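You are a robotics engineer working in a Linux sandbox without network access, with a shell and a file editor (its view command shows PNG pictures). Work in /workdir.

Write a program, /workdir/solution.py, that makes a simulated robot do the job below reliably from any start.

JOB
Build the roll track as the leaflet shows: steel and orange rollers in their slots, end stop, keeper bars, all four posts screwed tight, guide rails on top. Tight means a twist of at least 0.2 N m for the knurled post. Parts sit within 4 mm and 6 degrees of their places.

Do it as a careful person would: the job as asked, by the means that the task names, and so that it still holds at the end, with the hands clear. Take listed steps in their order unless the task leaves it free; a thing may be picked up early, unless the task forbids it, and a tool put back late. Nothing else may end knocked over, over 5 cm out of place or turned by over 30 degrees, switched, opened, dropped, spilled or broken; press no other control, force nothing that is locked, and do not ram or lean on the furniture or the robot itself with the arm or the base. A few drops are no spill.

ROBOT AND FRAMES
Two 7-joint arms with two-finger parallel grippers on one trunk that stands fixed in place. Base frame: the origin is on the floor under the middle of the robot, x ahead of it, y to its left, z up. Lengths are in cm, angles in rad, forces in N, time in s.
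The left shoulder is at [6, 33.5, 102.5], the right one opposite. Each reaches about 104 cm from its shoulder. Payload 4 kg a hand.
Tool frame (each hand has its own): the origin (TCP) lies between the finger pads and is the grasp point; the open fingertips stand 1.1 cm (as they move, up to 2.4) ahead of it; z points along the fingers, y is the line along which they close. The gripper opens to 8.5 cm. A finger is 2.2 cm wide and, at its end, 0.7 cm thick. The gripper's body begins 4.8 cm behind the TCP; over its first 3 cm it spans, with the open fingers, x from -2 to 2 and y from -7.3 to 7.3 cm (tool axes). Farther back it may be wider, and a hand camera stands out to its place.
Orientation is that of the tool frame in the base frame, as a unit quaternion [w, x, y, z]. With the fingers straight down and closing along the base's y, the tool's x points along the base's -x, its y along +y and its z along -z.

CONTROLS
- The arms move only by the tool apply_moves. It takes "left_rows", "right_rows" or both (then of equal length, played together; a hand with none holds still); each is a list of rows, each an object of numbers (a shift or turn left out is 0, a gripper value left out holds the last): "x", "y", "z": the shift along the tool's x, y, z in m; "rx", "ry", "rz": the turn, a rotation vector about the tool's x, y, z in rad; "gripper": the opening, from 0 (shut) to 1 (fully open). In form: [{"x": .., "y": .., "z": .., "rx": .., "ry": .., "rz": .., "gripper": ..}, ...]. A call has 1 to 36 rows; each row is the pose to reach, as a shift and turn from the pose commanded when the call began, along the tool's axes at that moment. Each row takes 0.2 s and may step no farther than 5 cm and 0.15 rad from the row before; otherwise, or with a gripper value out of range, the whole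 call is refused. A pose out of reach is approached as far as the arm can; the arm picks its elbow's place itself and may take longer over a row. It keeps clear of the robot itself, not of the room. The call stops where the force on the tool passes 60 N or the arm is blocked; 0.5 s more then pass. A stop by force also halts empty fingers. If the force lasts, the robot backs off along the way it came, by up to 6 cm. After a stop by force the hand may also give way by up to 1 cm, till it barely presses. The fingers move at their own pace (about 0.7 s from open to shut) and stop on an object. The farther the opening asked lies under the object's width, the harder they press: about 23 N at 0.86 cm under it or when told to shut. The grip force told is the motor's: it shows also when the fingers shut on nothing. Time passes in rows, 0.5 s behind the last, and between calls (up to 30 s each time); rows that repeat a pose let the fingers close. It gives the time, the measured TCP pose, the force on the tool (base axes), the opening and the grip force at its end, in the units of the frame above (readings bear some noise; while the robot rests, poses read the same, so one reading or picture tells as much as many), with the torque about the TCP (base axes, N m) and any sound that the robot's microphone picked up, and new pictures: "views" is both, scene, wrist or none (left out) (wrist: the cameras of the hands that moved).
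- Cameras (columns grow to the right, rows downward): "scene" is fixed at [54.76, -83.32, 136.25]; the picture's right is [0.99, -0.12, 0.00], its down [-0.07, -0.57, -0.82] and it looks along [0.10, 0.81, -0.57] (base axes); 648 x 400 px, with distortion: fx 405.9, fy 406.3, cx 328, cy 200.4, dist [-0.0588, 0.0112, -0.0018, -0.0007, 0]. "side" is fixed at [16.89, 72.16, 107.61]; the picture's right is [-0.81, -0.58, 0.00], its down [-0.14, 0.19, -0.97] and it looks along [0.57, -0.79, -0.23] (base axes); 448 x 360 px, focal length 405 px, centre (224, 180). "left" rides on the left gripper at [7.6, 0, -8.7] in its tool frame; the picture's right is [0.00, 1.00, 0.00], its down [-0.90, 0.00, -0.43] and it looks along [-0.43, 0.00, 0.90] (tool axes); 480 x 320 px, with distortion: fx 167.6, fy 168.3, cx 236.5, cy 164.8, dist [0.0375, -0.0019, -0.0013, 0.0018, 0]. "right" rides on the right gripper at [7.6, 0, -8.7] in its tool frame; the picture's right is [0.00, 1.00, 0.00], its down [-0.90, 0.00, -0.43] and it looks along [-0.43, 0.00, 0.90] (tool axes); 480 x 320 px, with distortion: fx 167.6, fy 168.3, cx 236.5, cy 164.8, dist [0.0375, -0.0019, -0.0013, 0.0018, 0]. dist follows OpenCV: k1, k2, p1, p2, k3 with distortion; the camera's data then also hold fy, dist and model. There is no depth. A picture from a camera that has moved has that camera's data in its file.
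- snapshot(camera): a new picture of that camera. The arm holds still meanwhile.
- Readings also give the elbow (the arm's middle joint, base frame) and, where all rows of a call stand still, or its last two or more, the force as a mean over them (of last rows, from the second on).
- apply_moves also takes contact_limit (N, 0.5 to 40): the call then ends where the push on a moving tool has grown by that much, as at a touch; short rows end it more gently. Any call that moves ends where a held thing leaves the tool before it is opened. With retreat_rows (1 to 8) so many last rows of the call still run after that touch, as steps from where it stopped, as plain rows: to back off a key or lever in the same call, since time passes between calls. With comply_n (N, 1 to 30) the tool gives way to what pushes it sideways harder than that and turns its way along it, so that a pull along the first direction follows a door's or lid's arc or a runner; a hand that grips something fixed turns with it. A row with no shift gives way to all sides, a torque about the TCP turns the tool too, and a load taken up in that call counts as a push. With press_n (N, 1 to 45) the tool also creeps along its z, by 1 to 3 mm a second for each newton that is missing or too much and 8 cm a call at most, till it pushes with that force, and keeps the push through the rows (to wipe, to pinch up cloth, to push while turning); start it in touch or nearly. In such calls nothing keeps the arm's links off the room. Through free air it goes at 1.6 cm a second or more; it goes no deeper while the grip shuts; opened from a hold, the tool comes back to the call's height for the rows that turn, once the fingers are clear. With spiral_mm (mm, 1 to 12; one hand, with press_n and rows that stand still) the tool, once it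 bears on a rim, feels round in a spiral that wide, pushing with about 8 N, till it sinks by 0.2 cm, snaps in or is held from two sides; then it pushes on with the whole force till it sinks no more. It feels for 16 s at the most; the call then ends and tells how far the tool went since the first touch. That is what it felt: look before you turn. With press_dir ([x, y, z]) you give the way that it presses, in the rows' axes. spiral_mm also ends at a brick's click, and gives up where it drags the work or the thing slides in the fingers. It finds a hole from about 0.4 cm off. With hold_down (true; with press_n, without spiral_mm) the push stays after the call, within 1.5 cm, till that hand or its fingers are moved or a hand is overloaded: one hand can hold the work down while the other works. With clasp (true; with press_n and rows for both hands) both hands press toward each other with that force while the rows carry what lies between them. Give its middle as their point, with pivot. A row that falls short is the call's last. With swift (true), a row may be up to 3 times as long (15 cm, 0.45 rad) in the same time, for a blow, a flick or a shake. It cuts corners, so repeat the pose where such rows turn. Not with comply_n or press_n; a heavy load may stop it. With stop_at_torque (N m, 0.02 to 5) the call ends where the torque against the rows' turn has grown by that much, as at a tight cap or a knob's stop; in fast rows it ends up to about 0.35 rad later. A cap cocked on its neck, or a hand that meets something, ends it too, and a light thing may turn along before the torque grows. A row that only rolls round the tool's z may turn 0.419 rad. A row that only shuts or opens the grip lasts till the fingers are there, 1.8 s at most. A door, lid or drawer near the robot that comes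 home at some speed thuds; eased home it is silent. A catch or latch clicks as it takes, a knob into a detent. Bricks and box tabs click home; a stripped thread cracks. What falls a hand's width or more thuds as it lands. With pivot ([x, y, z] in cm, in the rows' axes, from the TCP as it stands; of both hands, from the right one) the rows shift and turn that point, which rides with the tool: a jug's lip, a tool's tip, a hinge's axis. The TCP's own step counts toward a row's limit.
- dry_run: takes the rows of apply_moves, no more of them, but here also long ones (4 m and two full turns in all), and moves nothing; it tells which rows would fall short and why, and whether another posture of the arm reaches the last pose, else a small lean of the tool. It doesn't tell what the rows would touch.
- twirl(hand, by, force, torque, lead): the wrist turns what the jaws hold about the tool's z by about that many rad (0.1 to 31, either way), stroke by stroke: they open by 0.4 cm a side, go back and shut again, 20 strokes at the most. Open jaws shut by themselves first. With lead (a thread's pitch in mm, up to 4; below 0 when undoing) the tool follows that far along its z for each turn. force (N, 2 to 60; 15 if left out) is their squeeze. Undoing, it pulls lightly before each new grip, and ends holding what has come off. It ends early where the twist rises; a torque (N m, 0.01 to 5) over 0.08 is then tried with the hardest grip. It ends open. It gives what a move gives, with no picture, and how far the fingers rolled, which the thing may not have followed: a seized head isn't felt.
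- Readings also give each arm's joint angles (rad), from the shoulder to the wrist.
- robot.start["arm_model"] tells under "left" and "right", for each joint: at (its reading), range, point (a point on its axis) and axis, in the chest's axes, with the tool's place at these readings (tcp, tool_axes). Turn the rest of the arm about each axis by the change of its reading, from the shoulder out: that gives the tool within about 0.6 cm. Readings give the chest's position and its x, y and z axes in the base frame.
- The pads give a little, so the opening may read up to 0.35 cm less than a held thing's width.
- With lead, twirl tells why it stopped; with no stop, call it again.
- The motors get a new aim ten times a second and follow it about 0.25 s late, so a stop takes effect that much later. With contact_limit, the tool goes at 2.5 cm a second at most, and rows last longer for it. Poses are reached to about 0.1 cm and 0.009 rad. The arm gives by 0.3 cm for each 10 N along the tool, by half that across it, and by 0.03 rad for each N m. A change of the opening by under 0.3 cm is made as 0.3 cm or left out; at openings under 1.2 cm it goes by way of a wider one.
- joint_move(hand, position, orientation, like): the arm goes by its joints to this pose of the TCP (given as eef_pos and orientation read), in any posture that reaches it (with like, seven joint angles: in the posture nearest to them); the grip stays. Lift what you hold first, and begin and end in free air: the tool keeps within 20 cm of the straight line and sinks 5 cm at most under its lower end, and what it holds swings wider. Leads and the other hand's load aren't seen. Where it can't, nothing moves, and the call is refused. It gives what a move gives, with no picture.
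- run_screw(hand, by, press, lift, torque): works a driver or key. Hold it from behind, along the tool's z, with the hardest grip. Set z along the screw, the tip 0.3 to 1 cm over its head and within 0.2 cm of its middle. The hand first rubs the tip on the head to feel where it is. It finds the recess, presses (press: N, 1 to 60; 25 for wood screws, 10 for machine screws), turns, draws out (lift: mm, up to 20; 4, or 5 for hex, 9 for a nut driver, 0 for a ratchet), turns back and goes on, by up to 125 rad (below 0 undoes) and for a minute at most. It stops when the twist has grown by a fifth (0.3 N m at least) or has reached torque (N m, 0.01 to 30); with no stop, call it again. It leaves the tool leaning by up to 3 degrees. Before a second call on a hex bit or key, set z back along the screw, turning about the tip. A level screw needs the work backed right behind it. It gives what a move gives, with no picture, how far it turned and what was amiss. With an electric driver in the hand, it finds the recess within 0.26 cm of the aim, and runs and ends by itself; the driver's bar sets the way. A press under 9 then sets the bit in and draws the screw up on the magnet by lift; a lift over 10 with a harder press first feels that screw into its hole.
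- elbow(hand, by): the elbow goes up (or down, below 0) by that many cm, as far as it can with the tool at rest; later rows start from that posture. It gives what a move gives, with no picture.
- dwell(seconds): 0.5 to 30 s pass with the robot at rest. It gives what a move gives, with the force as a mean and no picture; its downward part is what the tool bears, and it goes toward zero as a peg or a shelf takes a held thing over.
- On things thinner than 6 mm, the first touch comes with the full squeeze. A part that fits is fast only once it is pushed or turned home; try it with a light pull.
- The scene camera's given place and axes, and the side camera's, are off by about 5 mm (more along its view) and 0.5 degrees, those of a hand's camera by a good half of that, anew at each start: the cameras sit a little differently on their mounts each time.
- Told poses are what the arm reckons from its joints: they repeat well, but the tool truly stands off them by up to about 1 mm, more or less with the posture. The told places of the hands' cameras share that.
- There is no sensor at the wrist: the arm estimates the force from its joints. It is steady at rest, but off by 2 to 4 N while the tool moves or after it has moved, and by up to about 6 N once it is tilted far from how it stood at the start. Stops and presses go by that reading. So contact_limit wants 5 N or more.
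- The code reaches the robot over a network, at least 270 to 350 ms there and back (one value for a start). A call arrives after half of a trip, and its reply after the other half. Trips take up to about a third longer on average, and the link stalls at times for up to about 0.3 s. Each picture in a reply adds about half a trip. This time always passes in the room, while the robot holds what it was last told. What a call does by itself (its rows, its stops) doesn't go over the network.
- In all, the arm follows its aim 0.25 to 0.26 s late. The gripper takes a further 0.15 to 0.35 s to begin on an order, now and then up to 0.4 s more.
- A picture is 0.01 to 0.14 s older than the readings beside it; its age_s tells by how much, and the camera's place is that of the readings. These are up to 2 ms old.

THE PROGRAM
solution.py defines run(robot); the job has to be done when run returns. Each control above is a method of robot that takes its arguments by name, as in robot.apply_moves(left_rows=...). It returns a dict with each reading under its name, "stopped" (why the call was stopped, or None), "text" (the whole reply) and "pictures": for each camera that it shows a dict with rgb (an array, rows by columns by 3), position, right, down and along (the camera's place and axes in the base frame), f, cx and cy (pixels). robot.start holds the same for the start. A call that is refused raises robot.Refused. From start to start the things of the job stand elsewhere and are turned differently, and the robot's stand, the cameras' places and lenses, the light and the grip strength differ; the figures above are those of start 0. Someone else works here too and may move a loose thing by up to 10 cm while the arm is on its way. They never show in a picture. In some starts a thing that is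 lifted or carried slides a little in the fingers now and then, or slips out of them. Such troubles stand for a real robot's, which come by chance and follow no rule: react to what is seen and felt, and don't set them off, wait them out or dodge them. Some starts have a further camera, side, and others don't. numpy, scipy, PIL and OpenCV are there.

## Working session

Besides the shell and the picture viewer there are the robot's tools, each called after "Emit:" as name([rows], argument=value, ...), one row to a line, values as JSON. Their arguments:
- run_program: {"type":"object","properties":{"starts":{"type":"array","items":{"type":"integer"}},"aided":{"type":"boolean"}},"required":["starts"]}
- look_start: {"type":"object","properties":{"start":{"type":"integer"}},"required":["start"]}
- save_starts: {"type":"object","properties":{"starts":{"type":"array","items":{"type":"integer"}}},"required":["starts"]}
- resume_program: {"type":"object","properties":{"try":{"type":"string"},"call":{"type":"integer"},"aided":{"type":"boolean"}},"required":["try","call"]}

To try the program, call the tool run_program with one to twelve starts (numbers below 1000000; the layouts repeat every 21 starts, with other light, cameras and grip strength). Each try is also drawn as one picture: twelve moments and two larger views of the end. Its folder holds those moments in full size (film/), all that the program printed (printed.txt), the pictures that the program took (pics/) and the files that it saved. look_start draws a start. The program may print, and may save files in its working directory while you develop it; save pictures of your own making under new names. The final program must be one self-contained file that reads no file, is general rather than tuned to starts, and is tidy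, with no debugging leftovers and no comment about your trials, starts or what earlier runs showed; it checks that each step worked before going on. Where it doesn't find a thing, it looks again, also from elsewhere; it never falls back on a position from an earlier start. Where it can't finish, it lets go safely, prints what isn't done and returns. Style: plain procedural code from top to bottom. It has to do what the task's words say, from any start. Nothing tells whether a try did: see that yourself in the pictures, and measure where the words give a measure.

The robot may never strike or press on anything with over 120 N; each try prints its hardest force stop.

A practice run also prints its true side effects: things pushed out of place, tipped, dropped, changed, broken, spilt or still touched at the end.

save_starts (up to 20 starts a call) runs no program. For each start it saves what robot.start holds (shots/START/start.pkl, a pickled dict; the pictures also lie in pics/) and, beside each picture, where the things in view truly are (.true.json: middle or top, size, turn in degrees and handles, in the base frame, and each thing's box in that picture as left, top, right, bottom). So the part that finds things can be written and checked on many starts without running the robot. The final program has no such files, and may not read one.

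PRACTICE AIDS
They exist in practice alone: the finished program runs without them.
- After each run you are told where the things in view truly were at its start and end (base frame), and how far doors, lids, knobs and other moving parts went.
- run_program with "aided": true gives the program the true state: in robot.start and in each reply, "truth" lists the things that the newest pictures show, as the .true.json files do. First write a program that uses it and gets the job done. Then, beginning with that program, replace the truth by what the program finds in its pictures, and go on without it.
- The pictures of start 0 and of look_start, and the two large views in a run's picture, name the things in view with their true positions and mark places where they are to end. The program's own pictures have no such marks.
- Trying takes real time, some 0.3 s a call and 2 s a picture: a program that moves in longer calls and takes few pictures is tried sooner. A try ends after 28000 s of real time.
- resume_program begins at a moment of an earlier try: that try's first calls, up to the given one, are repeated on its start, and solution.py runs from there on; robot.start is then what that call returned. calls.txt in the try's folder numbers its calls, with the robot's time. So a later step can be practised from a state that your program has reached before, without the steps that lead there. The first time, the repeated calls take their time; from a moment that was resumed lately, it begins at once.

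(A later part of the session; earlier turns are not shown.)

```bash
cd /workdir && ls && wc -l src/* && cat mk.sh res.sh && cat src/a_shapes.py
```

```text
__pycache__
col.py
dev.py
geo.py
geo2.py
lib0.py
mk.sh
ov.py
pics
res.sh
resume.pkl
runs
shots
shp.py
solution.py
src
src_v1
start0
t_along.py
t_cam.py
t_cls.py
t_off.py
t_push.py
t_slide.py
t_sv.py
tools_list.py
vis0.py
  193 src/a_shapes.py
  402 src/b_vision.py
  154 src/c_arms.py
  552 src/d_job.py
   48 src/devtail.py
 1349 total
#!/bin/bash
cd /workdir; cat src/a_shapes.py src/b_vision.py src/c_arms.py src/d_job.py src/devtail.py > solution.py; echo "STOP=${1:-99}" >> solution.py; python3 -m py_compile solution.py
#!/bin/bash
# res.sh run step stop
cd /workdir; cp runs/$1*/cp$(printf %02d $2).pkl resume.pkl; python3 -c "import pickle;print('call',pickle.load(open('resume.pkl','rb'))[0])"; ./mk.sh $3
"""Builds the roll track. Lengths are in cm, angles in rad, poses are 4 x 4 matrices in the base frame.

The parts are found and measured by fitting their shapes to the pictures of the hand cameras.
The frame's far side lies beyond an upright hand, so the frame is drawn near for the work
and pushed back afterwards.
"""
from itertools import islice, product

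import cv2
import numpy as np
from scipy.spatial.transform import Rotation

inv = np.linalg.inv
norm = np.linalg.norm
rad = np.radians

SIDE = {"left": 1, "right": -1}
BENCH = 74.0
world = {}


class Setback(Exception):
    """A step did not work out; it is tried again after a fresh look at the bench."""


# ---------------------------------------------------------------- poses

def rigid(shift=(0, 0, 0), turn=(0, 0, 0)):
    pose = np.eye(4)
    pose[:3, :3] = Rotation.from_rotvec(np.array(turn, float)).as_matrix()
    pose[:3, 3] = shift
    return pose


def flat(x, y, z, yaw=0.0):
    return rigid((x, y, z), (0, 0, yaw))


def apply(pose, points):
    return np.asarray(points, float) @ pose[:3, :3].T + pose[:3, 3]


def turn_of(pose):
    return Rotation.from_matrix(pose[:3, :3]).as_rotvec()


def yaw_of(pose):
    return np.arctan2(pose[1, 0], pose[0, 0])


def wrap(angle):
    return (angle + np.pi) % (2 * np.pi) - np.pi


def raised(pose, by):
    return rigid((0, 0, by)) @ pose


# ---------------------------------------------------------------- the kit

def box(centre, size, colour):
    return np.array(centre, float), np.array(size, float) / 2, None, colour


def rod(centre, diameter, length, axis, colour):
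    half = np.full(3, diameter / 2)
    half[axis] = length / 2
    return np.array(centre, float), half, axis, colour


def bar(length, width, height, holes, colour):
    return [box((0, 0, height / 2), (length, width, height), colour)] + [
        rod((x, 0, z), 0.93, 0.004, 2, "hole") for x in (-holes, holes) for z in (0, height)]


def roller(colour):
    return [rod((0, 0, 0), 3.6, 11.4, 0, colour), rod((0, 0, 0), 3.2, 12.0, 0, "dark"),
            rod((0, 0, 0), 0.8, 15.6, 0, "steel")]


# The frame's x runs from its blue end to its yellow end.
SLOTS = [-12.2 + 5.4 * i for i in range(5)]
STUDS = (-9.5, 6.7)
SIDES = (-7.1, 7.1)
TEETH = [-15.4] + [slot + s for slot in SLOTS for s in (-0.47, 0.47)] + [15.4]
SHAPES = {
    "frame": [box((0, y, 1.8), (30.8, 1.6, 3.6), "blue") for y in SIDES]
    + [box(((a + b) / 2, y, 4.05), (b - a, 1.6, 0.9), "blue")
       for y in SIDES for a, b in zip(TEETH[::2], TEETH[1::2])]
    + [rod((x, y, 5.55), 0.8, 2.1, 2, "steel") for y in SIDES for x in STUDS]
    + [box((13.9, 0, 1.5), (3.0, 12.6, 3.0), "yellow"), box((-14.2, 0, 0.7), (2.4, 12.6, 1.4), "blue")]
    + [rod((13.9, y, 3.925), 0.66, 1.85, 2, "steel") for y in (-3.5, 3.5)],
    "steel roller": roller("steel"),
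    "orange roller": roller("orange"),
    "end stop": bar(11.0, 2.2, 5.0, 3.5, "iron"),
    "keeper bar": bar(25.2, 1.6, 0.9, 8.1, "steel"),
    "guide rail": bar(25.2, 1.6, 1.2, 8.1, "green"),
    "post": [rod((0, 0, 0.75), 2.6, 1.5, 2, "brass"), rod((0, 0, 2.95), 1.46, 2.9, 2, "brass"),
             rod((0, 0, 5.2), 0.66, 1.6, 2, "brass")],
}
COUNTS = {"frame": 1, "steel roller": 3, "orange roller": 2, "end stop": 1,
          "keeper bar": 2, "guide rail": 2, "post": 4}
BARS = ("keeper bar", "guide rail")


def fingertip(width):
    """How far the fingertips stand ahead of the TCP."""
    return np.sqrt(5.71 ** 2 - (width / 2 - 0.5) ** 2) - 3.3


def gripper_shape(width):
    tip = fingertip(width)
    shape = [box((0, 0, -6.6), (4.0, 14.6, 3.0), "hand")]
    for side in (-1, 1):
        shape += [box((0, side * (width / 2 + 0.35), tip - 0.4), (2.2, 0.7, 0.8), "hand"),
                  box((0, side * (width / 2 + 0.7), tip - 2.3), (2.2, 1.4, 3.0), "hand"),
                  box((0, side * (width / 2 + 1.6), tip - 5.4), (3.8, 3.2, 3.2), "hand")]
    return shape


def hand_shape(width):
    """The gripper with its camera and the wrist."""
    return gripper_shape(width) + [box((8.0, 0, -10.5), (4.0, 16.0, 4.5), "hand"), rod((0, 0, -22), 9.5, 20, 2, "hand")]


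def corners(solid):
    signs = np.array([(x, y, z) for x in (-1, 1) for y in (-1, 1) for z in (-1, 1)])
    return solid[0] + signs * solid[1]


def extent(shape, pose=np.eye(4)):
    points = apply(pose, np.vstack([corners(solid) for solid in shape]))
    return points.min(0), points.max(0)


def filling(solid):
    """Points throughout a solid."""
    centre, half, axis, _ = solid
    points = np.stack(np.meshgrid(*[np.linspace(-h, h, 2 + int(h / 0.25)) for h in half]), -1).reshape(-1, 3)
    if axis is not None:
        across = np.arange(3) != axis
        points[:, across] /= np.maximum(norm(points[:, across] / half[across], axis=1), 1)[:, None]
    return centre + points


BOUNDS = {kind: extent(SHAPES[kind]) for kind in SHAPES}
BODIES = {kind: np.vstack([filling(solid) for solid in SHAPES[kind]]) for kind in SHAPES}


def body(part):
    return apply(part["pose"], BODIES[part["kind"]])


def middle(part):
    return apply(part["pose"], np.mean(BOUNDS[part["kind"]], 0))


def others(*parts):
    return [p for p in world["parts"] if not p.get("lost") and not any(p is q for q in parts)]


def bodies(parts):
    return np.vstack([np.zeros((0, 3))] + [body(part) for part in parts])


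def loose_parts(kind=None):
    return [p for p in world["parts"] if p["kind"] != "frame" and "seat" not in p and kind in (None, p["kind"])]


def group(part):
    """The part, and with the frame all that has been fitted to it."""
    return [part] + [p for p in world["parts"] if "seat" in p and part["kind"] == "frame"]


def place(part, pose):
    part["pose"] = pose
    for fitted in group(part)[1:]:
        fitted["pose"] = pose @ fitted["seat"]


def clearance(shape, pose, points):
    """The least distance from the points to a shape; below 0 where they lie in it."""
    local = apply(inv(pose), points)
    least = 99.0
    for centre, half, axis, _ in shape:
        beyond = np.abs(local - centre) - half
        if axis is not None:
            across = np.arange(3) != axis
            beyond = np.c_[beyond[:, axis], norm((local - centre)[:, across], axis=1) - half[across][0]]
        least = np.min(norm(np.maximum(beyond, 0), axis=1) + np.minimum(beyond.max(1), 0), initial=least)
    return least
```

```bash
cd /workdir && cat src/b_vision.py
```

```text
# ---------------------------------------------------------------- pictures

CAMERA_MOUNT = (7.6, 0, -8.7)


def ramp(value, low, high):
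    return np.clip((value - low) / (high - low), 0, 1)


def camera(view):
    return view["slack"] @ view["told"] @ world["mount"][view["hand"]]


def pixels(view, points):
    """Pixels of points that are given in the camera's axes."""
    depth = np.maximum(points[..., 2], 1e-3)
    x, y = np.clip(points[..., 0] / depth, -2.2, 2.2), np.clip(points[..., 1] / depth, -2.2, 2.2)
    k1, k2, p1, p2 = view["dist"][:4]
    r = x * x + y * y
    scale = 1 + k1 * r + k2 * r * r
    return np.stack([x * scale + 2 * p1 * x * y + p2 * (r + 2 * x * x),
                     y * scale + p1 * (r + 2 * y * y) + 2 * p2 * x * y], -1) * view["focal"] + view["centre"]


def project(view, points):
    return pixels(view, apply(inv(camera(view)), points))


def sample(image, places, method=cv2.INTER_LINEAR):
    return cv2.remap(image, places.astype(np.float32), None, method)


def bench_grid(height, step=0.25):
    x, y = np.meshgrid(np.arange(40, 100, step), np.arange(-72, 72, step), indexing="ij")
    return np.stack([x, y, np.full_like(x, BENCH + height)], -1)


def uncovered(view, hulls):
    """1 at the pixels that lie clear of these convex bodies, else 0."""
    covered = np.zeros(view["image"].shape[:2], np.uint8)
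    for points in hulls:
        cv2.fillConvexPoly(covered, cv2.convexHull(project(view, points).round().astype(np.int32)), 1)
    return 1 - cv2.dilate(covered, np.ones((7, 7), np.uint8)).astype(np.float32)


def make_view(hand, picture, tool, width):
    """A picture with its camera, the pixels that the gripper leaves open, and a map for each colour."""
    told = np.eye(4)
    told[:3, :3] = Rotation.from_matrix(np.array([picture[k] for k in ("right", "down", "along")]).T).as_matrix()
    told[:3, 3] = apply(tool, CAMERA_MOUNT)
    rgb = picture["rgb"].astype(np.float32)
    view = {"hand": hand, "told": told, "slack": np.eye(4), "image": cv2.GaussianBlur(rgb, (0, 0), 0.6),
            "focal": np.array([picture["f"], picture.get("fy", picture["f"])]),
            "centre": np.array([picture["cx"], picture["cy"]]), "dist": picture.get("dist", np.zeros(5))}
    view["open"] = np.pad(uncovered(view, [apply(tool, corners(s)) for s in gripper_shape(width)])[5:-5, 5:-5], 5)

    # Colours are judged against the bench top, which takes out the light and the camera's cast.
    log = np.log(cv2.GaussianBlur(rgb, (0, 0), 0.9) + 8)
    tones = np.dstack([log[..., 0] - log[..., 1], log[..., 2] - log[..., 1], log.max(2)])
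    places = project(view, bench_grid(0, 1.0)[12:50, 14:-14])
    seen = sample(tones, places)[sample(view["open"], places) > 0.99]
    bench = world["bench tone"].setdefault(hand, np.median(seen, 0))
    alike = seen[norm((seen - bench)[:, :2], axis=1) < 0.08]
    red, blue, light = np.moveaxis(tones - (np.median(alike, 0) if len(alike) > 30 else bench), 2, 0)
    grey = ramp(blue - red, 0.07, 0.15) * ramp(red, -0.3, -0.2)
    view["colours"] = {
        "blue": ramp(-red, 0.15, 0.3) * ramp(blue, 0.15, 0.3),
        "green": ramp(-red, 0.15, 0.35) * ramp(-blue, -0.08, 0.05),
        "orange": ramp(red, 0.33, 0.5),
        "brass": ramp(0.3 * light - blue, 0.15, 0.35) * ramp(-red, -0.48, -0.36) * ramp(red, -0.1, 0.02),
        "yellow": ramp(-blue, 0.12, 0.25) * ramp(light, -0.4, -0.15) * ramp(-np.abs(red), -0.3, -0.18),
        "steel": grey * ramp(light, -1.3, -0.9),
        "iron": grey * ramp(-light, -0.1, 0.15),
        "dark": grey * ramp(-light, 0.5, 0.9),
        "bench": ramp(-np.hypot(red, blue), -0.08, -0.04) * ramp(light, -0.7, -0.4),
    }
    return view


# ---------------------------------------------------------------- fitting shapes to pictures

def cast(parts, origin, rays):
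    """Depth, colour and surface normal of what each ray meets first."""
    depth = np.full(len(rays), 1e9)
    colours = np.full(len(rays), "", "U8")
    normals = np.zeros((len(rays), 3))
    for part in parts:
        start, local = apply(inv(part["pose"]), origin), rays @ part["pose"][:3, :3] + 1e-12
        ends = (np.array(BOUNDS[part["kind"]])[:, None] - start) / local
        index = np.flatnonzero(ends.min(0).max(1) <= ends.max(0).min(1))
        way = local[index]
        for centre, half, axis, colour in SHAPES[part["kind"]] if len(index) else ():
            offset = start - centre
            ends = np.array([(-half - offset) / way, (half - offset) / way])
            near, far = ends.min(0), ends.max(0)
            if axis is None:
                enter, leave, normal = near.max(1), far.min(1), np.eye(3)[near.argmax(1)]
            else:
                across = np.arange(3) != axis
                radius = half[across][0]
                a, b = (way[:, across] ** 2).sum(1), way[:, across] @ offset[across]
                square = b * b - a * (offset[across] @ offset[across] - radius ** 2)
                root = np.sqrt(np.maximum(square, 0))
                enter = np.maximum((-b - root) / a, near[:, axis])
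                leave = np.minimum(np.where(square > 0, (root - b) / a, -1e9), far[:, axis])
                normal = np.where((enter > near[:, axis])[:, None],
                                  (offset + way * enter[:, None]) * across / radius, np.eye(3)[axis])
            hit = (enter <= leave) & (enter > 0) & (enter < depth[index] - 1e-6)
            depth[index[hit]], colours[index[hit]] = enter[hit], colour
            normals[index[hit]] = normal[hit] @ part["pose"][:3, :3].T
    return depth, colours, normals


def outline(kind, eye, gap):
    """Points and tangents along a shape's edges, and along its contours as seen from eye."""
    def spread(length, least):
        count = max(least, int(length / gap))
        return (np.arange(count)[:, None] + 0.5) / max(count, 1) * 2 - 1

    axes = np.eye(3)
    points, tangents = [], []
    for centre, half, axis, _ in SHAPES[kind]:
        for a in range(3) if axis is None else [axis]:
            b, c = (a + 1) % 3, (a + 2) % 3
            if axis is None:
                offsets = [s * half[b] * axes[b] + t * half[c] * axes[c] for s in (-1, 1) for t in (-1, 1)]
            else:
                look = eye - centre
                opening = np.arccos(min(1, half[b] / (np.hypot(look[b], look[c]) + 1e-9)))
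                offsets = [half[b] * (np.cos(t) * axes[b] + np.sin(t) * axes[c])
                           for t in np.arctan2(look[c], look[b]) + np.array([-opening, opening])]
                t = np.pi * spread(6.3 * half[b], 16)
                for end in (-half[a], half[a]) if half[a] > 0.01 else (0,):
                    points.append(centre + end * axes[a] + half[b] * (np.cos(t) * axes[b] + np.sin(t) * axes[c]))
                    tangents.append(np.cos(t) * axes[c] - np.sin(t) * axes[b])
            for offset in offsets:
                steps = spread(2 * half[a], 2 if axis is None else 0) * (half[a] - 0.1)
                points.append(centre + offset + steps * axes[a])
                tangents.append(np.tile(axes[a], (len(steps), 1)))
    return np.vstack(points), np.vstack(tangents)


def visible_edges(part, view, scene):
    """A part's edge points that the view shows: places in the part, normals in the picture, colours on both sides."""
    eye = camera(view)[:3, 3]
    pose = part["pose"]
    gap = np.clip(norm(eye - pose[:3, 3]) / 70, 0.2, 0.6)
    local, tangents = outline(part["kind"], apply(inv(pose), eye), gap)
    points, tangents = apply(pose, local), tangents @ pose[:3, :3].T
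    places = project(view, points)
    distance = norm(points - eye, axis=1)
    rays = (points - eye) / distance[:, None]
    aside = np.cross(rays, tangents)
    keep = (sample(view["open"], places[None])[0] > 0.99) & (norm(aside, axis=1) > 0.25) & (distance < 48)
    local, points, tangents, places, distance, rays, aside = (
        v[keep] for v in (local, points, tangents, places, distance, rays, aside))
    aside /= norm(aside, axis=1)[:, None] * view["focal"][0]
    depth, colours, faces = cast(scene, eye, np.vstack([rays, rays - aside, rays + aside]))
    depth, colours, faces = depth.reshape(3, -1), colours.reshape(3, -1), faces.reshape(3, -1, 3)
    keep = (depth[0] > distance - 0.06) & (np.abs(depth[1:] - distance).min(0) < 0.9)
    keep &= depth[1:].min(0) > distance - 1.5
    keep &= ((colours[1] != colours[2]) | (np.abs((faces[1] * faces[2]).sum(1)) < 0.8)
             | (np.abs(depth[1] - depth[2]) > 1.5))
    normals = (project(view, points + 0.01 * tangents) - places)[:, ::-1] * (-1, 1)
    normals /= norm(normals, axis=1)[:, None] + 1e-12
    return local[keep], normals[keep], colours[1][keep], colours[2][keep]


def colour_step(view, lines, behind, ahead):
    """How well each spot on the search lines shows the change from one colour to the other."""
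    step = np.zeros(lines.shape[:2])
    for name in set(behind) | set(ahead):
        if name in view["colours"]:
            sign = (ahead == name).astype(float) - (behind == name)
            step += sign[:, None] * sample(view["colours"][name], lines)
    sides = np.isin(behind, list(view["colours"])).astype(int) + np.isin(ahead, list(view["colours"]))
    return (step[:, 6:] - step[:, :-6]) / np.maximum(sides, 1)[:, None]


def find_edges(view, places, normals, behind, ahead, reach):
    """Offset along each normal to the picture's edge, and its weight: by colour from afar, then by contrast."""
    offsets = np.arange(-reach - 2, reach + 2.01, 0.5)
    lines = places[:, None] + offsets[:, None] * normals[:, None]
    if reach > 3:
        strength = colour_step(view, lines, behind, ahead)
    else:
        along = normals[:, None, ::-1] * (1, -1)
        image = sum(sample(view["image"], lines + k * along, cv2.INTER_CUBIC) for k in (-1, 0, 1)) / 3
        strength = norm(image[:, 4:-2] - image[:, 2:-4], axis=2) / 25
    offsets = offsets[3:-3]
    peaks = (strength[:, 1:-1] >= strength[:, :-2]) & (strength[:, 1:-1] > strength[:, 2:])
    merit = np.where(peaks, strength[:, 1:-1] * np.exp(-0.5 * (offsets[1:-1] / reach) ** 2), 0)
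    best = merit.argmax(1) + 1
    a, b, c = (strength[np.arange(len(best)), best + k] for k in (-1, 0, 1))
    found = offsets[best] + np.clip(0.25 * (a - c) / np.minimum(a - 2 * b + c, -1e-6), -0.5, 0.5)
    return found, (merit.max(1) > 0) * np.clip(b, 0, 1) / (1 + (found / (0.4 * reach)) ** 2)


def fit(parts, views, freedom, pivot=None, mounts=False, reaches=(9, 7, 5, 4, 2.5, 2, 1.5, 1.5)):
    """Moves the parts till their edges lie on those in the views; with mounts, the cameras' mounts too.

    freedom is the doubt in shift and turn. Each part turns about its own place, or all as one about pivot.
    Gives how closely the edges agree in the end, from 0 to 1.
    """
    scene = parts + others(*parts)
    pivots = [rigid(p["pose"][:3, 3]) if pivot is None else pivot for p in parts]
    blocks = [i if pivot is None else 0 for i in range(len(parts))]
    doubt = np.array([freedom] * len(parts) + [np.array([0.25, 0.25, 0.6] + [0.006] * 3) * (1 if mounts else 1e-4)] * 2
                     + [np.array([0.04] * 3 + [0.0005] * 3) * (1 if mounts else 1e-3)] * len(views)).ravel()
    total = np.zeros(len(doubt))
    edges = {}
    for stage, reach in enumerate(reaches):
        matrix, vector, agreement = np.diag(doubt ** -2), -total * doubt ** -2, []
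        for v, view in enumerate(views):
            eye = camera(view)
            for i, part in enumerate(parts):
                if stage % 2 == 0:
                    edges[v, i] = visible_edges(part, view, scene)
                local, normals, behind, ahead = edges[v, i]
                if len(local) < 4:
                    continue
                points = apply(part["pose"], local)
                places = project(view, points)
                offsets, weights = find_edges(view, places, normals, behind, ahead, reach)
                slope = np.stack([((project(view, points + d) - places) * normals).sum(1)
                                  for d in np.eye(3) * 1e-3], 1) * 1e3
                rows = np.zeros((len(points), len(doubt)))
                for block, about, sign in ((blocks[i], pivots[i], 1), (len(parts) + (view["hand"] == "left"), eye, -1),
                                           (len(parts) + 2 + v, rigid(eye[:3, 3]), -1)):
                    rows[:, 6 * block:6 * block + 3] = sign * slope @ about[:3, :3]
                    rows[:, 6 * block + 3:6 * block + 6] = sign * np.cross(points - about[:3, 3], slope) @ about[:3, :3]
                matrix += rows.T @ (rows * weights[:, None])
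                vector += rows.T @ (weights * offsets)
                agreement += list(weights)
        step = np.linalg.solve(matrix, vector)
        total += step
        nudges = [rigid(s[:3], s[3:]) for s in step.reshape(-1, 6)]
        for part, about, block in zip(parts, pivots, blocks):
            part["pose"] = about @ nudges[block] @ inv(about) @ part["pose"]
        if mounts:
            for view, nudge in zip(views, nudges[len(parts) + 2:]):
                about = rigid(camera(view)[:3, 3])
                view["slack"] = about @ nudge @ inv(about) @ view["slack"]
            for hand, nudge in zip(("right", "left"), nudges[len(parts):]):
                world["mount"][hand] = world["mount"][hand] @ nudge
    return sum(agreement) / (len(agreement) + 8)


def support(parts, views):
    """For the parts' visible edge points: how well the views show each, and its weight, which favours the ends."""
    scene = parts + others(*parts)
    shown, weights = [], []
    for view, part in product(views, parts):
        local, normals, behind, ahead = visible_edges(part, view, scene)
        keep = (behind != ahead) & (behind != "hole") & (ahead != "hole")
        if keep.any():
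            places = project(view, apply(part["pose"], local[keep]))
            lines = places[:, None] + np.arange(-2.5, 2.6, 0.5)[:, None] * normals[keep, None]
            shown += list(ramp(colour_step(view, lines, behind[keep], ahead[keep]).max(1), 0.1, 0.5))
            along = project(view, apply(part["pose"], local[keep] + (0.01, 0, 0))) - places
            across = ((along * normals[keep]).sum(1) / (norm(along, axis=1) + 1e-9)) ** 2
            weights += list(1 + across * (6 if part["kind"] in BARS else 0))
    return np.array(shown), np.array(weights)


def match(parts, views):
    """How well the views show the parts at their poses, from 0 to 1."""
    shown, weights = support(parts, views)
    return shown @ weights / (weights.sum() + 8)


def slide_along(part, views):
    """Moves a part along its length to where the views show the most of it."""
    start = part["pose"]
    poses = [start @ rigid((shift, 0, 0)) for shift in np.arange(-9, 9.1, 0.3)]
    merits = []
    for pose in poses:
        place(part, pose)
        shown, weights = support([part], views)
        merits.append((shown - 0.5) @ weights)
    place(part, poses[np.argmax(merits)])


# ---------------------------------------------------------------- finding parts

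SEEN = 0.45
# Doubt in shift and turn: of a part that lies level, and of one that has fallen.
LEVEL = (2.0, 2.0, 0.01, 1e-4, 1e-4, 0.2)
FALLEN = (2.0, 2.0, 2.0, 0.2, 0.2, 0.2)


def rests(kind):
    """The poses in which a part can lie on the bench, the proper one first."""
    if "roller" in kind:
        return [rigid((0, 0, 2.35))]
    turns = {"frame": [], "post": [(0, rad(100), 0)], "end stop": [(np.pi / 2, 0, 0), (0, np.pi / 2, 0)]}
    poses = [np.eye(4)] + [rigid(turn=turn) for turn in turns.get(kind, [(np.pi / 2, 0, 0)])]
    return [raised(pose, -apply(pose, BODIES[kind])[:, 2].min()) for pose in poses]


def bench_map(views, colour, height, unseen, known=()):
    """How much each place at this height over the bench shows the colour, apart from the known parts."""
    hulls = [apply(p["pose"], corners(solid)) for p in known for solid in SHAPES[p["kind"]] if solid[3] == colour]
    total, seen = 0.01 * unseen, 0.01
    for view in views:
        places = project(view, bench_grid(height))
        weight = sample(view["open"] * uncovered(view, hulls), places)
        total, seen = total + weight * sample(view["colours"][colour], places), seen + weight
    return total / seen


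def guesses(part, rest, views, near, radius):
    """Free poses at which the part's footprint fits the colour map, the best first."""
    kind = part["kind"]
    colour = SHAPES[kind][0][3]
    span = int(norm(np.abs(extent(SHAPES[kind], rest)).max(0)[:2]) * 4) + 7
    x, y = np.meshgrid(*[np.arange(-span, span + 1) / 4] * 2, indexing="ij")
    eye = np.array([0, 0, 1e4])
    rays = np.c_[x.ravel(), y.ravel(), np.zeros(x.size)] - eye
    depth, colours, _ = cast([{"kind": kind, "pose": rest}], eye, rays / 1e4)
    inside = (colours == colour).reshape(x.shape).astype(np.float32)
    ring = cv2.dilate(inside, np.ones((11, 11))) - cv2.dilate(inside, np.ones((3, 3)))
    kernel = inside / inside.sum() - 0.8 * ring / ring.sum()
    height = np.mean(1e4 - depth[colours == colour])
    shown = bench_map(views, colour, 0.6 * height + 0.4 * extent(SHAPES[kind], rest)[0][2], 0.2, others(*group(part)))
    yaws = np.arange(0.0, 180 if np.allclose(inside, inside[::-1]) else 360, 4)
    scores = [cv2.filter2D(shown, -1, cv2.warpAffine(kernel, cv2.getRotationMatrix2D((span, span), yaw, 1), x.shape))
              for yaw in yaws]
    grid = bench_grid(0)
    best, turn = np.max(scores, 0), np.argmax(scores, 0)
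    best[norm(grid[..., :2] - near[:2], axis=2) > radius] = 0
    while best.max() > 0.2:
        cell = np.unravel_index(best.argmax(), best.shape)
        best[norm(grid - grid[cell], axis=2) < 2.5] = 0
        for flip in (0, np.pi) if kind == "frame" else (0,):
            yield flat(*grid[cell], rad(yaws[turn[cell]]) + flip) @ rest


def settle(part, views, freedom=LEVEL):
    """Fits a part to the views; gives how well they then show it."""
    fit(group(part), views, freedom, rigid(middle(part)))
    return match(group(part), views)


def track(part, views):
    """Measures a part anew about where it is thought to be; gives how well the views show it."""
    before = part["pose"]
    score, pose = settle(part, views), part["pose"]
    if score < 0.85 and part["kind"] != "post":
        slide_along(part, views)
        other = settle(part, views)
        if other > score + 0.08:
            note("along", round(score, 2), round(other, 2), (part["pose"] - pose)[:3, 3].round(2))
            score, pose = other, part["pose"]
    note("track", part["kind"], round(score, 2), (pose - before)[:3, 3].round(2), round(np.degrees(wrap(yaw_of(pose) - yaw_of(before))), 2))
    place(part, before if score < SEEN else pose)
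    return score


def fallen_starts(part, views, radius):
    """Poses from which to fit a part that may lie any way up, and on top of other things."""
    near, top = middle(part), bodies(others(part))[:, 2].max() - BENCH
    starts = [part["pose"]]
    for rest, height in product(rests(part["kind"]), np.arange(0, top + 0.5, 1.5)):
        for guess in islice(guesses(part, raised(rest, height), views, near, radius), 2):
            centre = flat(*middle({**part, "pose": guess}), yaw_of(guess @ inv(rest)))
            starts += [centre @ rigid(turn=(0, pitch, 0)) @ inv(centre) @ guess
                       for pitch in ((0, -0.2, 0.2) if height else (0,))]
    return starts


def find(part, views, radius, anyhow=False):
    """Searches the views for a part: on the bench the right way up, or else anyhow."""
    kind, before = part["kind"], part["pose"]
    taken = bodies(others(*group(part)))
    level = LEVEL[:2] + (0.3 if "roller" in kind else 0.01,) + LEVEL[3:]
    trials = [(guess, level, 0.0) for guess in islice(guesses(part, rests(kind)[0], views, middle(part), radius), 4)]
    if anyhow:
        trials.append((before, LEVEL, 0.03))
    if anyhow and kind != "frame":
        trials += [(start, FALLEN, -0.04) for start in fallen_starts(part, views, radius)]
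    best, pose = 0.0, before
    for start, freedom, bonus in trials:
        place(part, start)
        score = settle(part, views, freedom) + bonus
        room = min(clearance(SHAPES[kind], part["pose"], taken) if "seat" not in part else 0, body(part)[:, 2].min() - BENCH)
        if score > best and room > -0.45:
            best, pose = score, part["pose"]
        if best > 0.9:
            break
    note("find", kind, len(trials), round(best, 2), middle({**part, "pose": pose}).round(2), pose[2, :3].round(2), round(np.degrees(yaw_of(pose))))
    part["lost"] = best < SEEN
    place(part, before if part["lost"] else pose)


def in_view(part, views):
    """Whether some view has a good share of the part in the open."""
    points = body(part)[::20]
    return any(sample(view["open"], project(view, points)[None]).mean() > 0.5
               and norm(camera(view)[:3, 3] - middle(part)) < 42 for view in views)
```

```bash
cd /workdir && cat src/c_arms.py
```

```text
# ---------------------------------------------------------------- arms

POSTURE = [0.0, 0.8, -0.4, 1.0, 0.2, 1.35, 1.2]


def read(reply):
    """Keeps the poses of the tools and of what they hold up to date."""
    world["reply"] = reply
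    for hand in SIDE:
        w, x, y, z = reply[hand + "_orientation"]
        world["tool"][hand] = rigid(reply[hand + "_eef_pos"], Rotation.from_quat([x, y, z, w]).as_rotvec())
        for part in load(hand):
            part["pose"] = world["tool"][hand] @ part["grip"]
            if opening(hand) < part["width"] - 0.5:
                let_go(part)
                part["lost"] = True
                raise Setback("the %s slipped out of the fingers" % part["kind"])
    return reply


def call(control, **arguments):
    return read(getattr(world["robot"], control)(**arguments))


def load(hand):
    return [part for part in world["parts"] if part.get("hand") == hand]


def let_go(part):
    part["hand"] = None


def opening(hand):
    return world["reply"][hand + "_width"]


def row(step=np.eye(4), width=None):
    values = dict(zip(("x", "y", "z", "rx", "ry", "rz"), np.r_[step[:3, 3] / 100, turn_of(step)].tolist()))
    return values if width is None else {**values, "gripper": float(np.clip(width / 8.5, 0, 1))}


def set_opening(hand, width):
    call("apply_moves", **{hand + "_rows": [row(width=width)]})
    return opening(hand)


def look(hand):
    picture = call("apply_moves", **{hand + "_rows": [row()]}, views="wrist")["pictures"][hand]
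    return make_view(hand, picture, world["tool"][hand], opening(hand))


def tool_pose(point, yaw, lean, width=8.5):
    """The tool with its fingertips at point; its camera stands out toward yaw, and its wrist leans the other way."""
    return flat(*point, yaw) @ rigid(turn=(0, -lean, 0)) @ rigid(turn=(np.pi, 0, 0)) @ rigid((0, 0, -fingertip(width)))


def twist(hand, pose):
    """How far the pose turns the wrist from the middle of its working range."""
    return wrap(yaw_of(pose) + SIDE[hand] * rad(45))


def in_reach(hand, pose):
    shoulder = np.array(world["reply"]["chest position"]) + (6, 33.5 * SIDE[hand], 0)
    return norm(apply(pose, (0, 0, -31)) - shoulder) < 72.3 and abs(twist(hand, pose)) < rad(105)


def move(goals, width=None, pace=2.5, **options):
    """Eases the hands to their goal poses, at pace cm a row; tells whether they got there without a stop."""
    ways = {hand: inv(world["tool"][hand]) @ goal for hand, goal in goals.items()}
    count = int(np.ceil(max(max(norm(way[:3, 3]) / pace, norm(turn_of(way)) / 0.095, 2) for way in ways.values())))
    shares = np.arange(count + 1) / count
    shares = shares if "contact_limit" in options else shares ** 2 * (3 - 2 * shares)
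    for first in range(0, count, 36):
        rows = {}
        for hand, way in ways.items():
            path = [rigid(way[:3, 3] * share, turn_of(way) * share) for share in shares[first:first + 37]]
            rows[hand + "_rows"] = [row(inv(path[0]) @ pose, width) for pose in path[1:]]
        reply = call("apply_moves", **rows, **options)
        if reply["stopped"] or any("out of reach" in key for key in reply):
            return False
    return True


def lower(hand, goal, limit=8):
    """Goes down gently; tells whether the hand got there. A touch counts when it is felt twice at one height."""
    height = np.inf
    while not move({hand: goal}, pace=0.5, contact_limit=limit):
        height, last = world["tool"][hand][2, 3], height
        if height > last - 0.3:
            return False
    return True


def roll_by(hand, angle):
    """Rolls the tool about its z."""
    steps = np.linspace(0, angle, int(abs(angle) / 0.2) + 2)[1:]
    call("apply_moves", **{hand + "_rows": [{"rz": float(step)} for step in steps]})


def swing(hand, goal):
    """Goes to a pose high over the bench by the joints, into the arm's working posture."""
    x, y, z, w = Rotation.from_matrix(goal[:3, :3]).as_quat().tolist()
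    try:
        call("joint_move", hand=hand, position=goal[:3, 3].tolist(), orientation=[w, x, y, z], like=POSTURE)
    except world["robot"].Refused:
        move({hand: goal})


def underside(hand, pose, width=0.0):
    """Height of the lowest point of the hand and its load at this pose."""
    return min([extent(hand_shape(width), pose)[0][2]]
               + [apply(pose @ part["grip"], BODIES[part["kind"]])[:, 2].min() for part in load(hand)])


def above_all(hand, pose, room=2.2):
    """The pose, raised as far as is needed for the hand and its load to pass over everything on the bench."""
    top = bodies(others(*load(hand)))[:, 2].max(initial=BENCH + 6.6)
    return raised(pose, max(0.0, top + room - underside(hand, pose)))


def lift(hand, room=2.2):
    goal = above_all(hand, world["tool"][hand], room)
    if goal[2, 3] > world["tool"][hand][2, 3] + 0.6:
        move({hand: goal}, pace=1.5)


def fly(hand, goal, width=None):
    """Goes to a pose above everything on the bench; by the joints where the straight way fails."""
    tool = world["tool"][hand]
    turn = twist(hand, goal) - twist(hand, tool)
    if abs(turn) > 2.4:
        move({hand: flat(*tool[:3, 3], turn / 2) @ rigid(-tool[:3, 3]) @ tool})
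    if not move({hand: goal}, width):
        lift(hand, 10)
        swing(hand, raised(goal, 8))
        if not move({hand: goal}, width):
            raise Setback("the %s hand did not get to its place" % hand)


def retire(hand):
    """Takes a hand out of the way."""
    rest = tool_pose((48, 42 * SIDE[hand], BENCH + 24), -SIDE[hand] * rad(45), rad(10))
    if norm((rest - world["tool"][hand])[:3, 3]) > 3:
        lift(hand)
        fly(hand, rest)


def travel(hand, goal, width=None):
    """Takes the hand over everything on the bench to goal, or to the place above it."""
    retire("left" if hand == "right" else "right")
    lift(hand)
    fly(hand, above_all(hand, goal), width)
```

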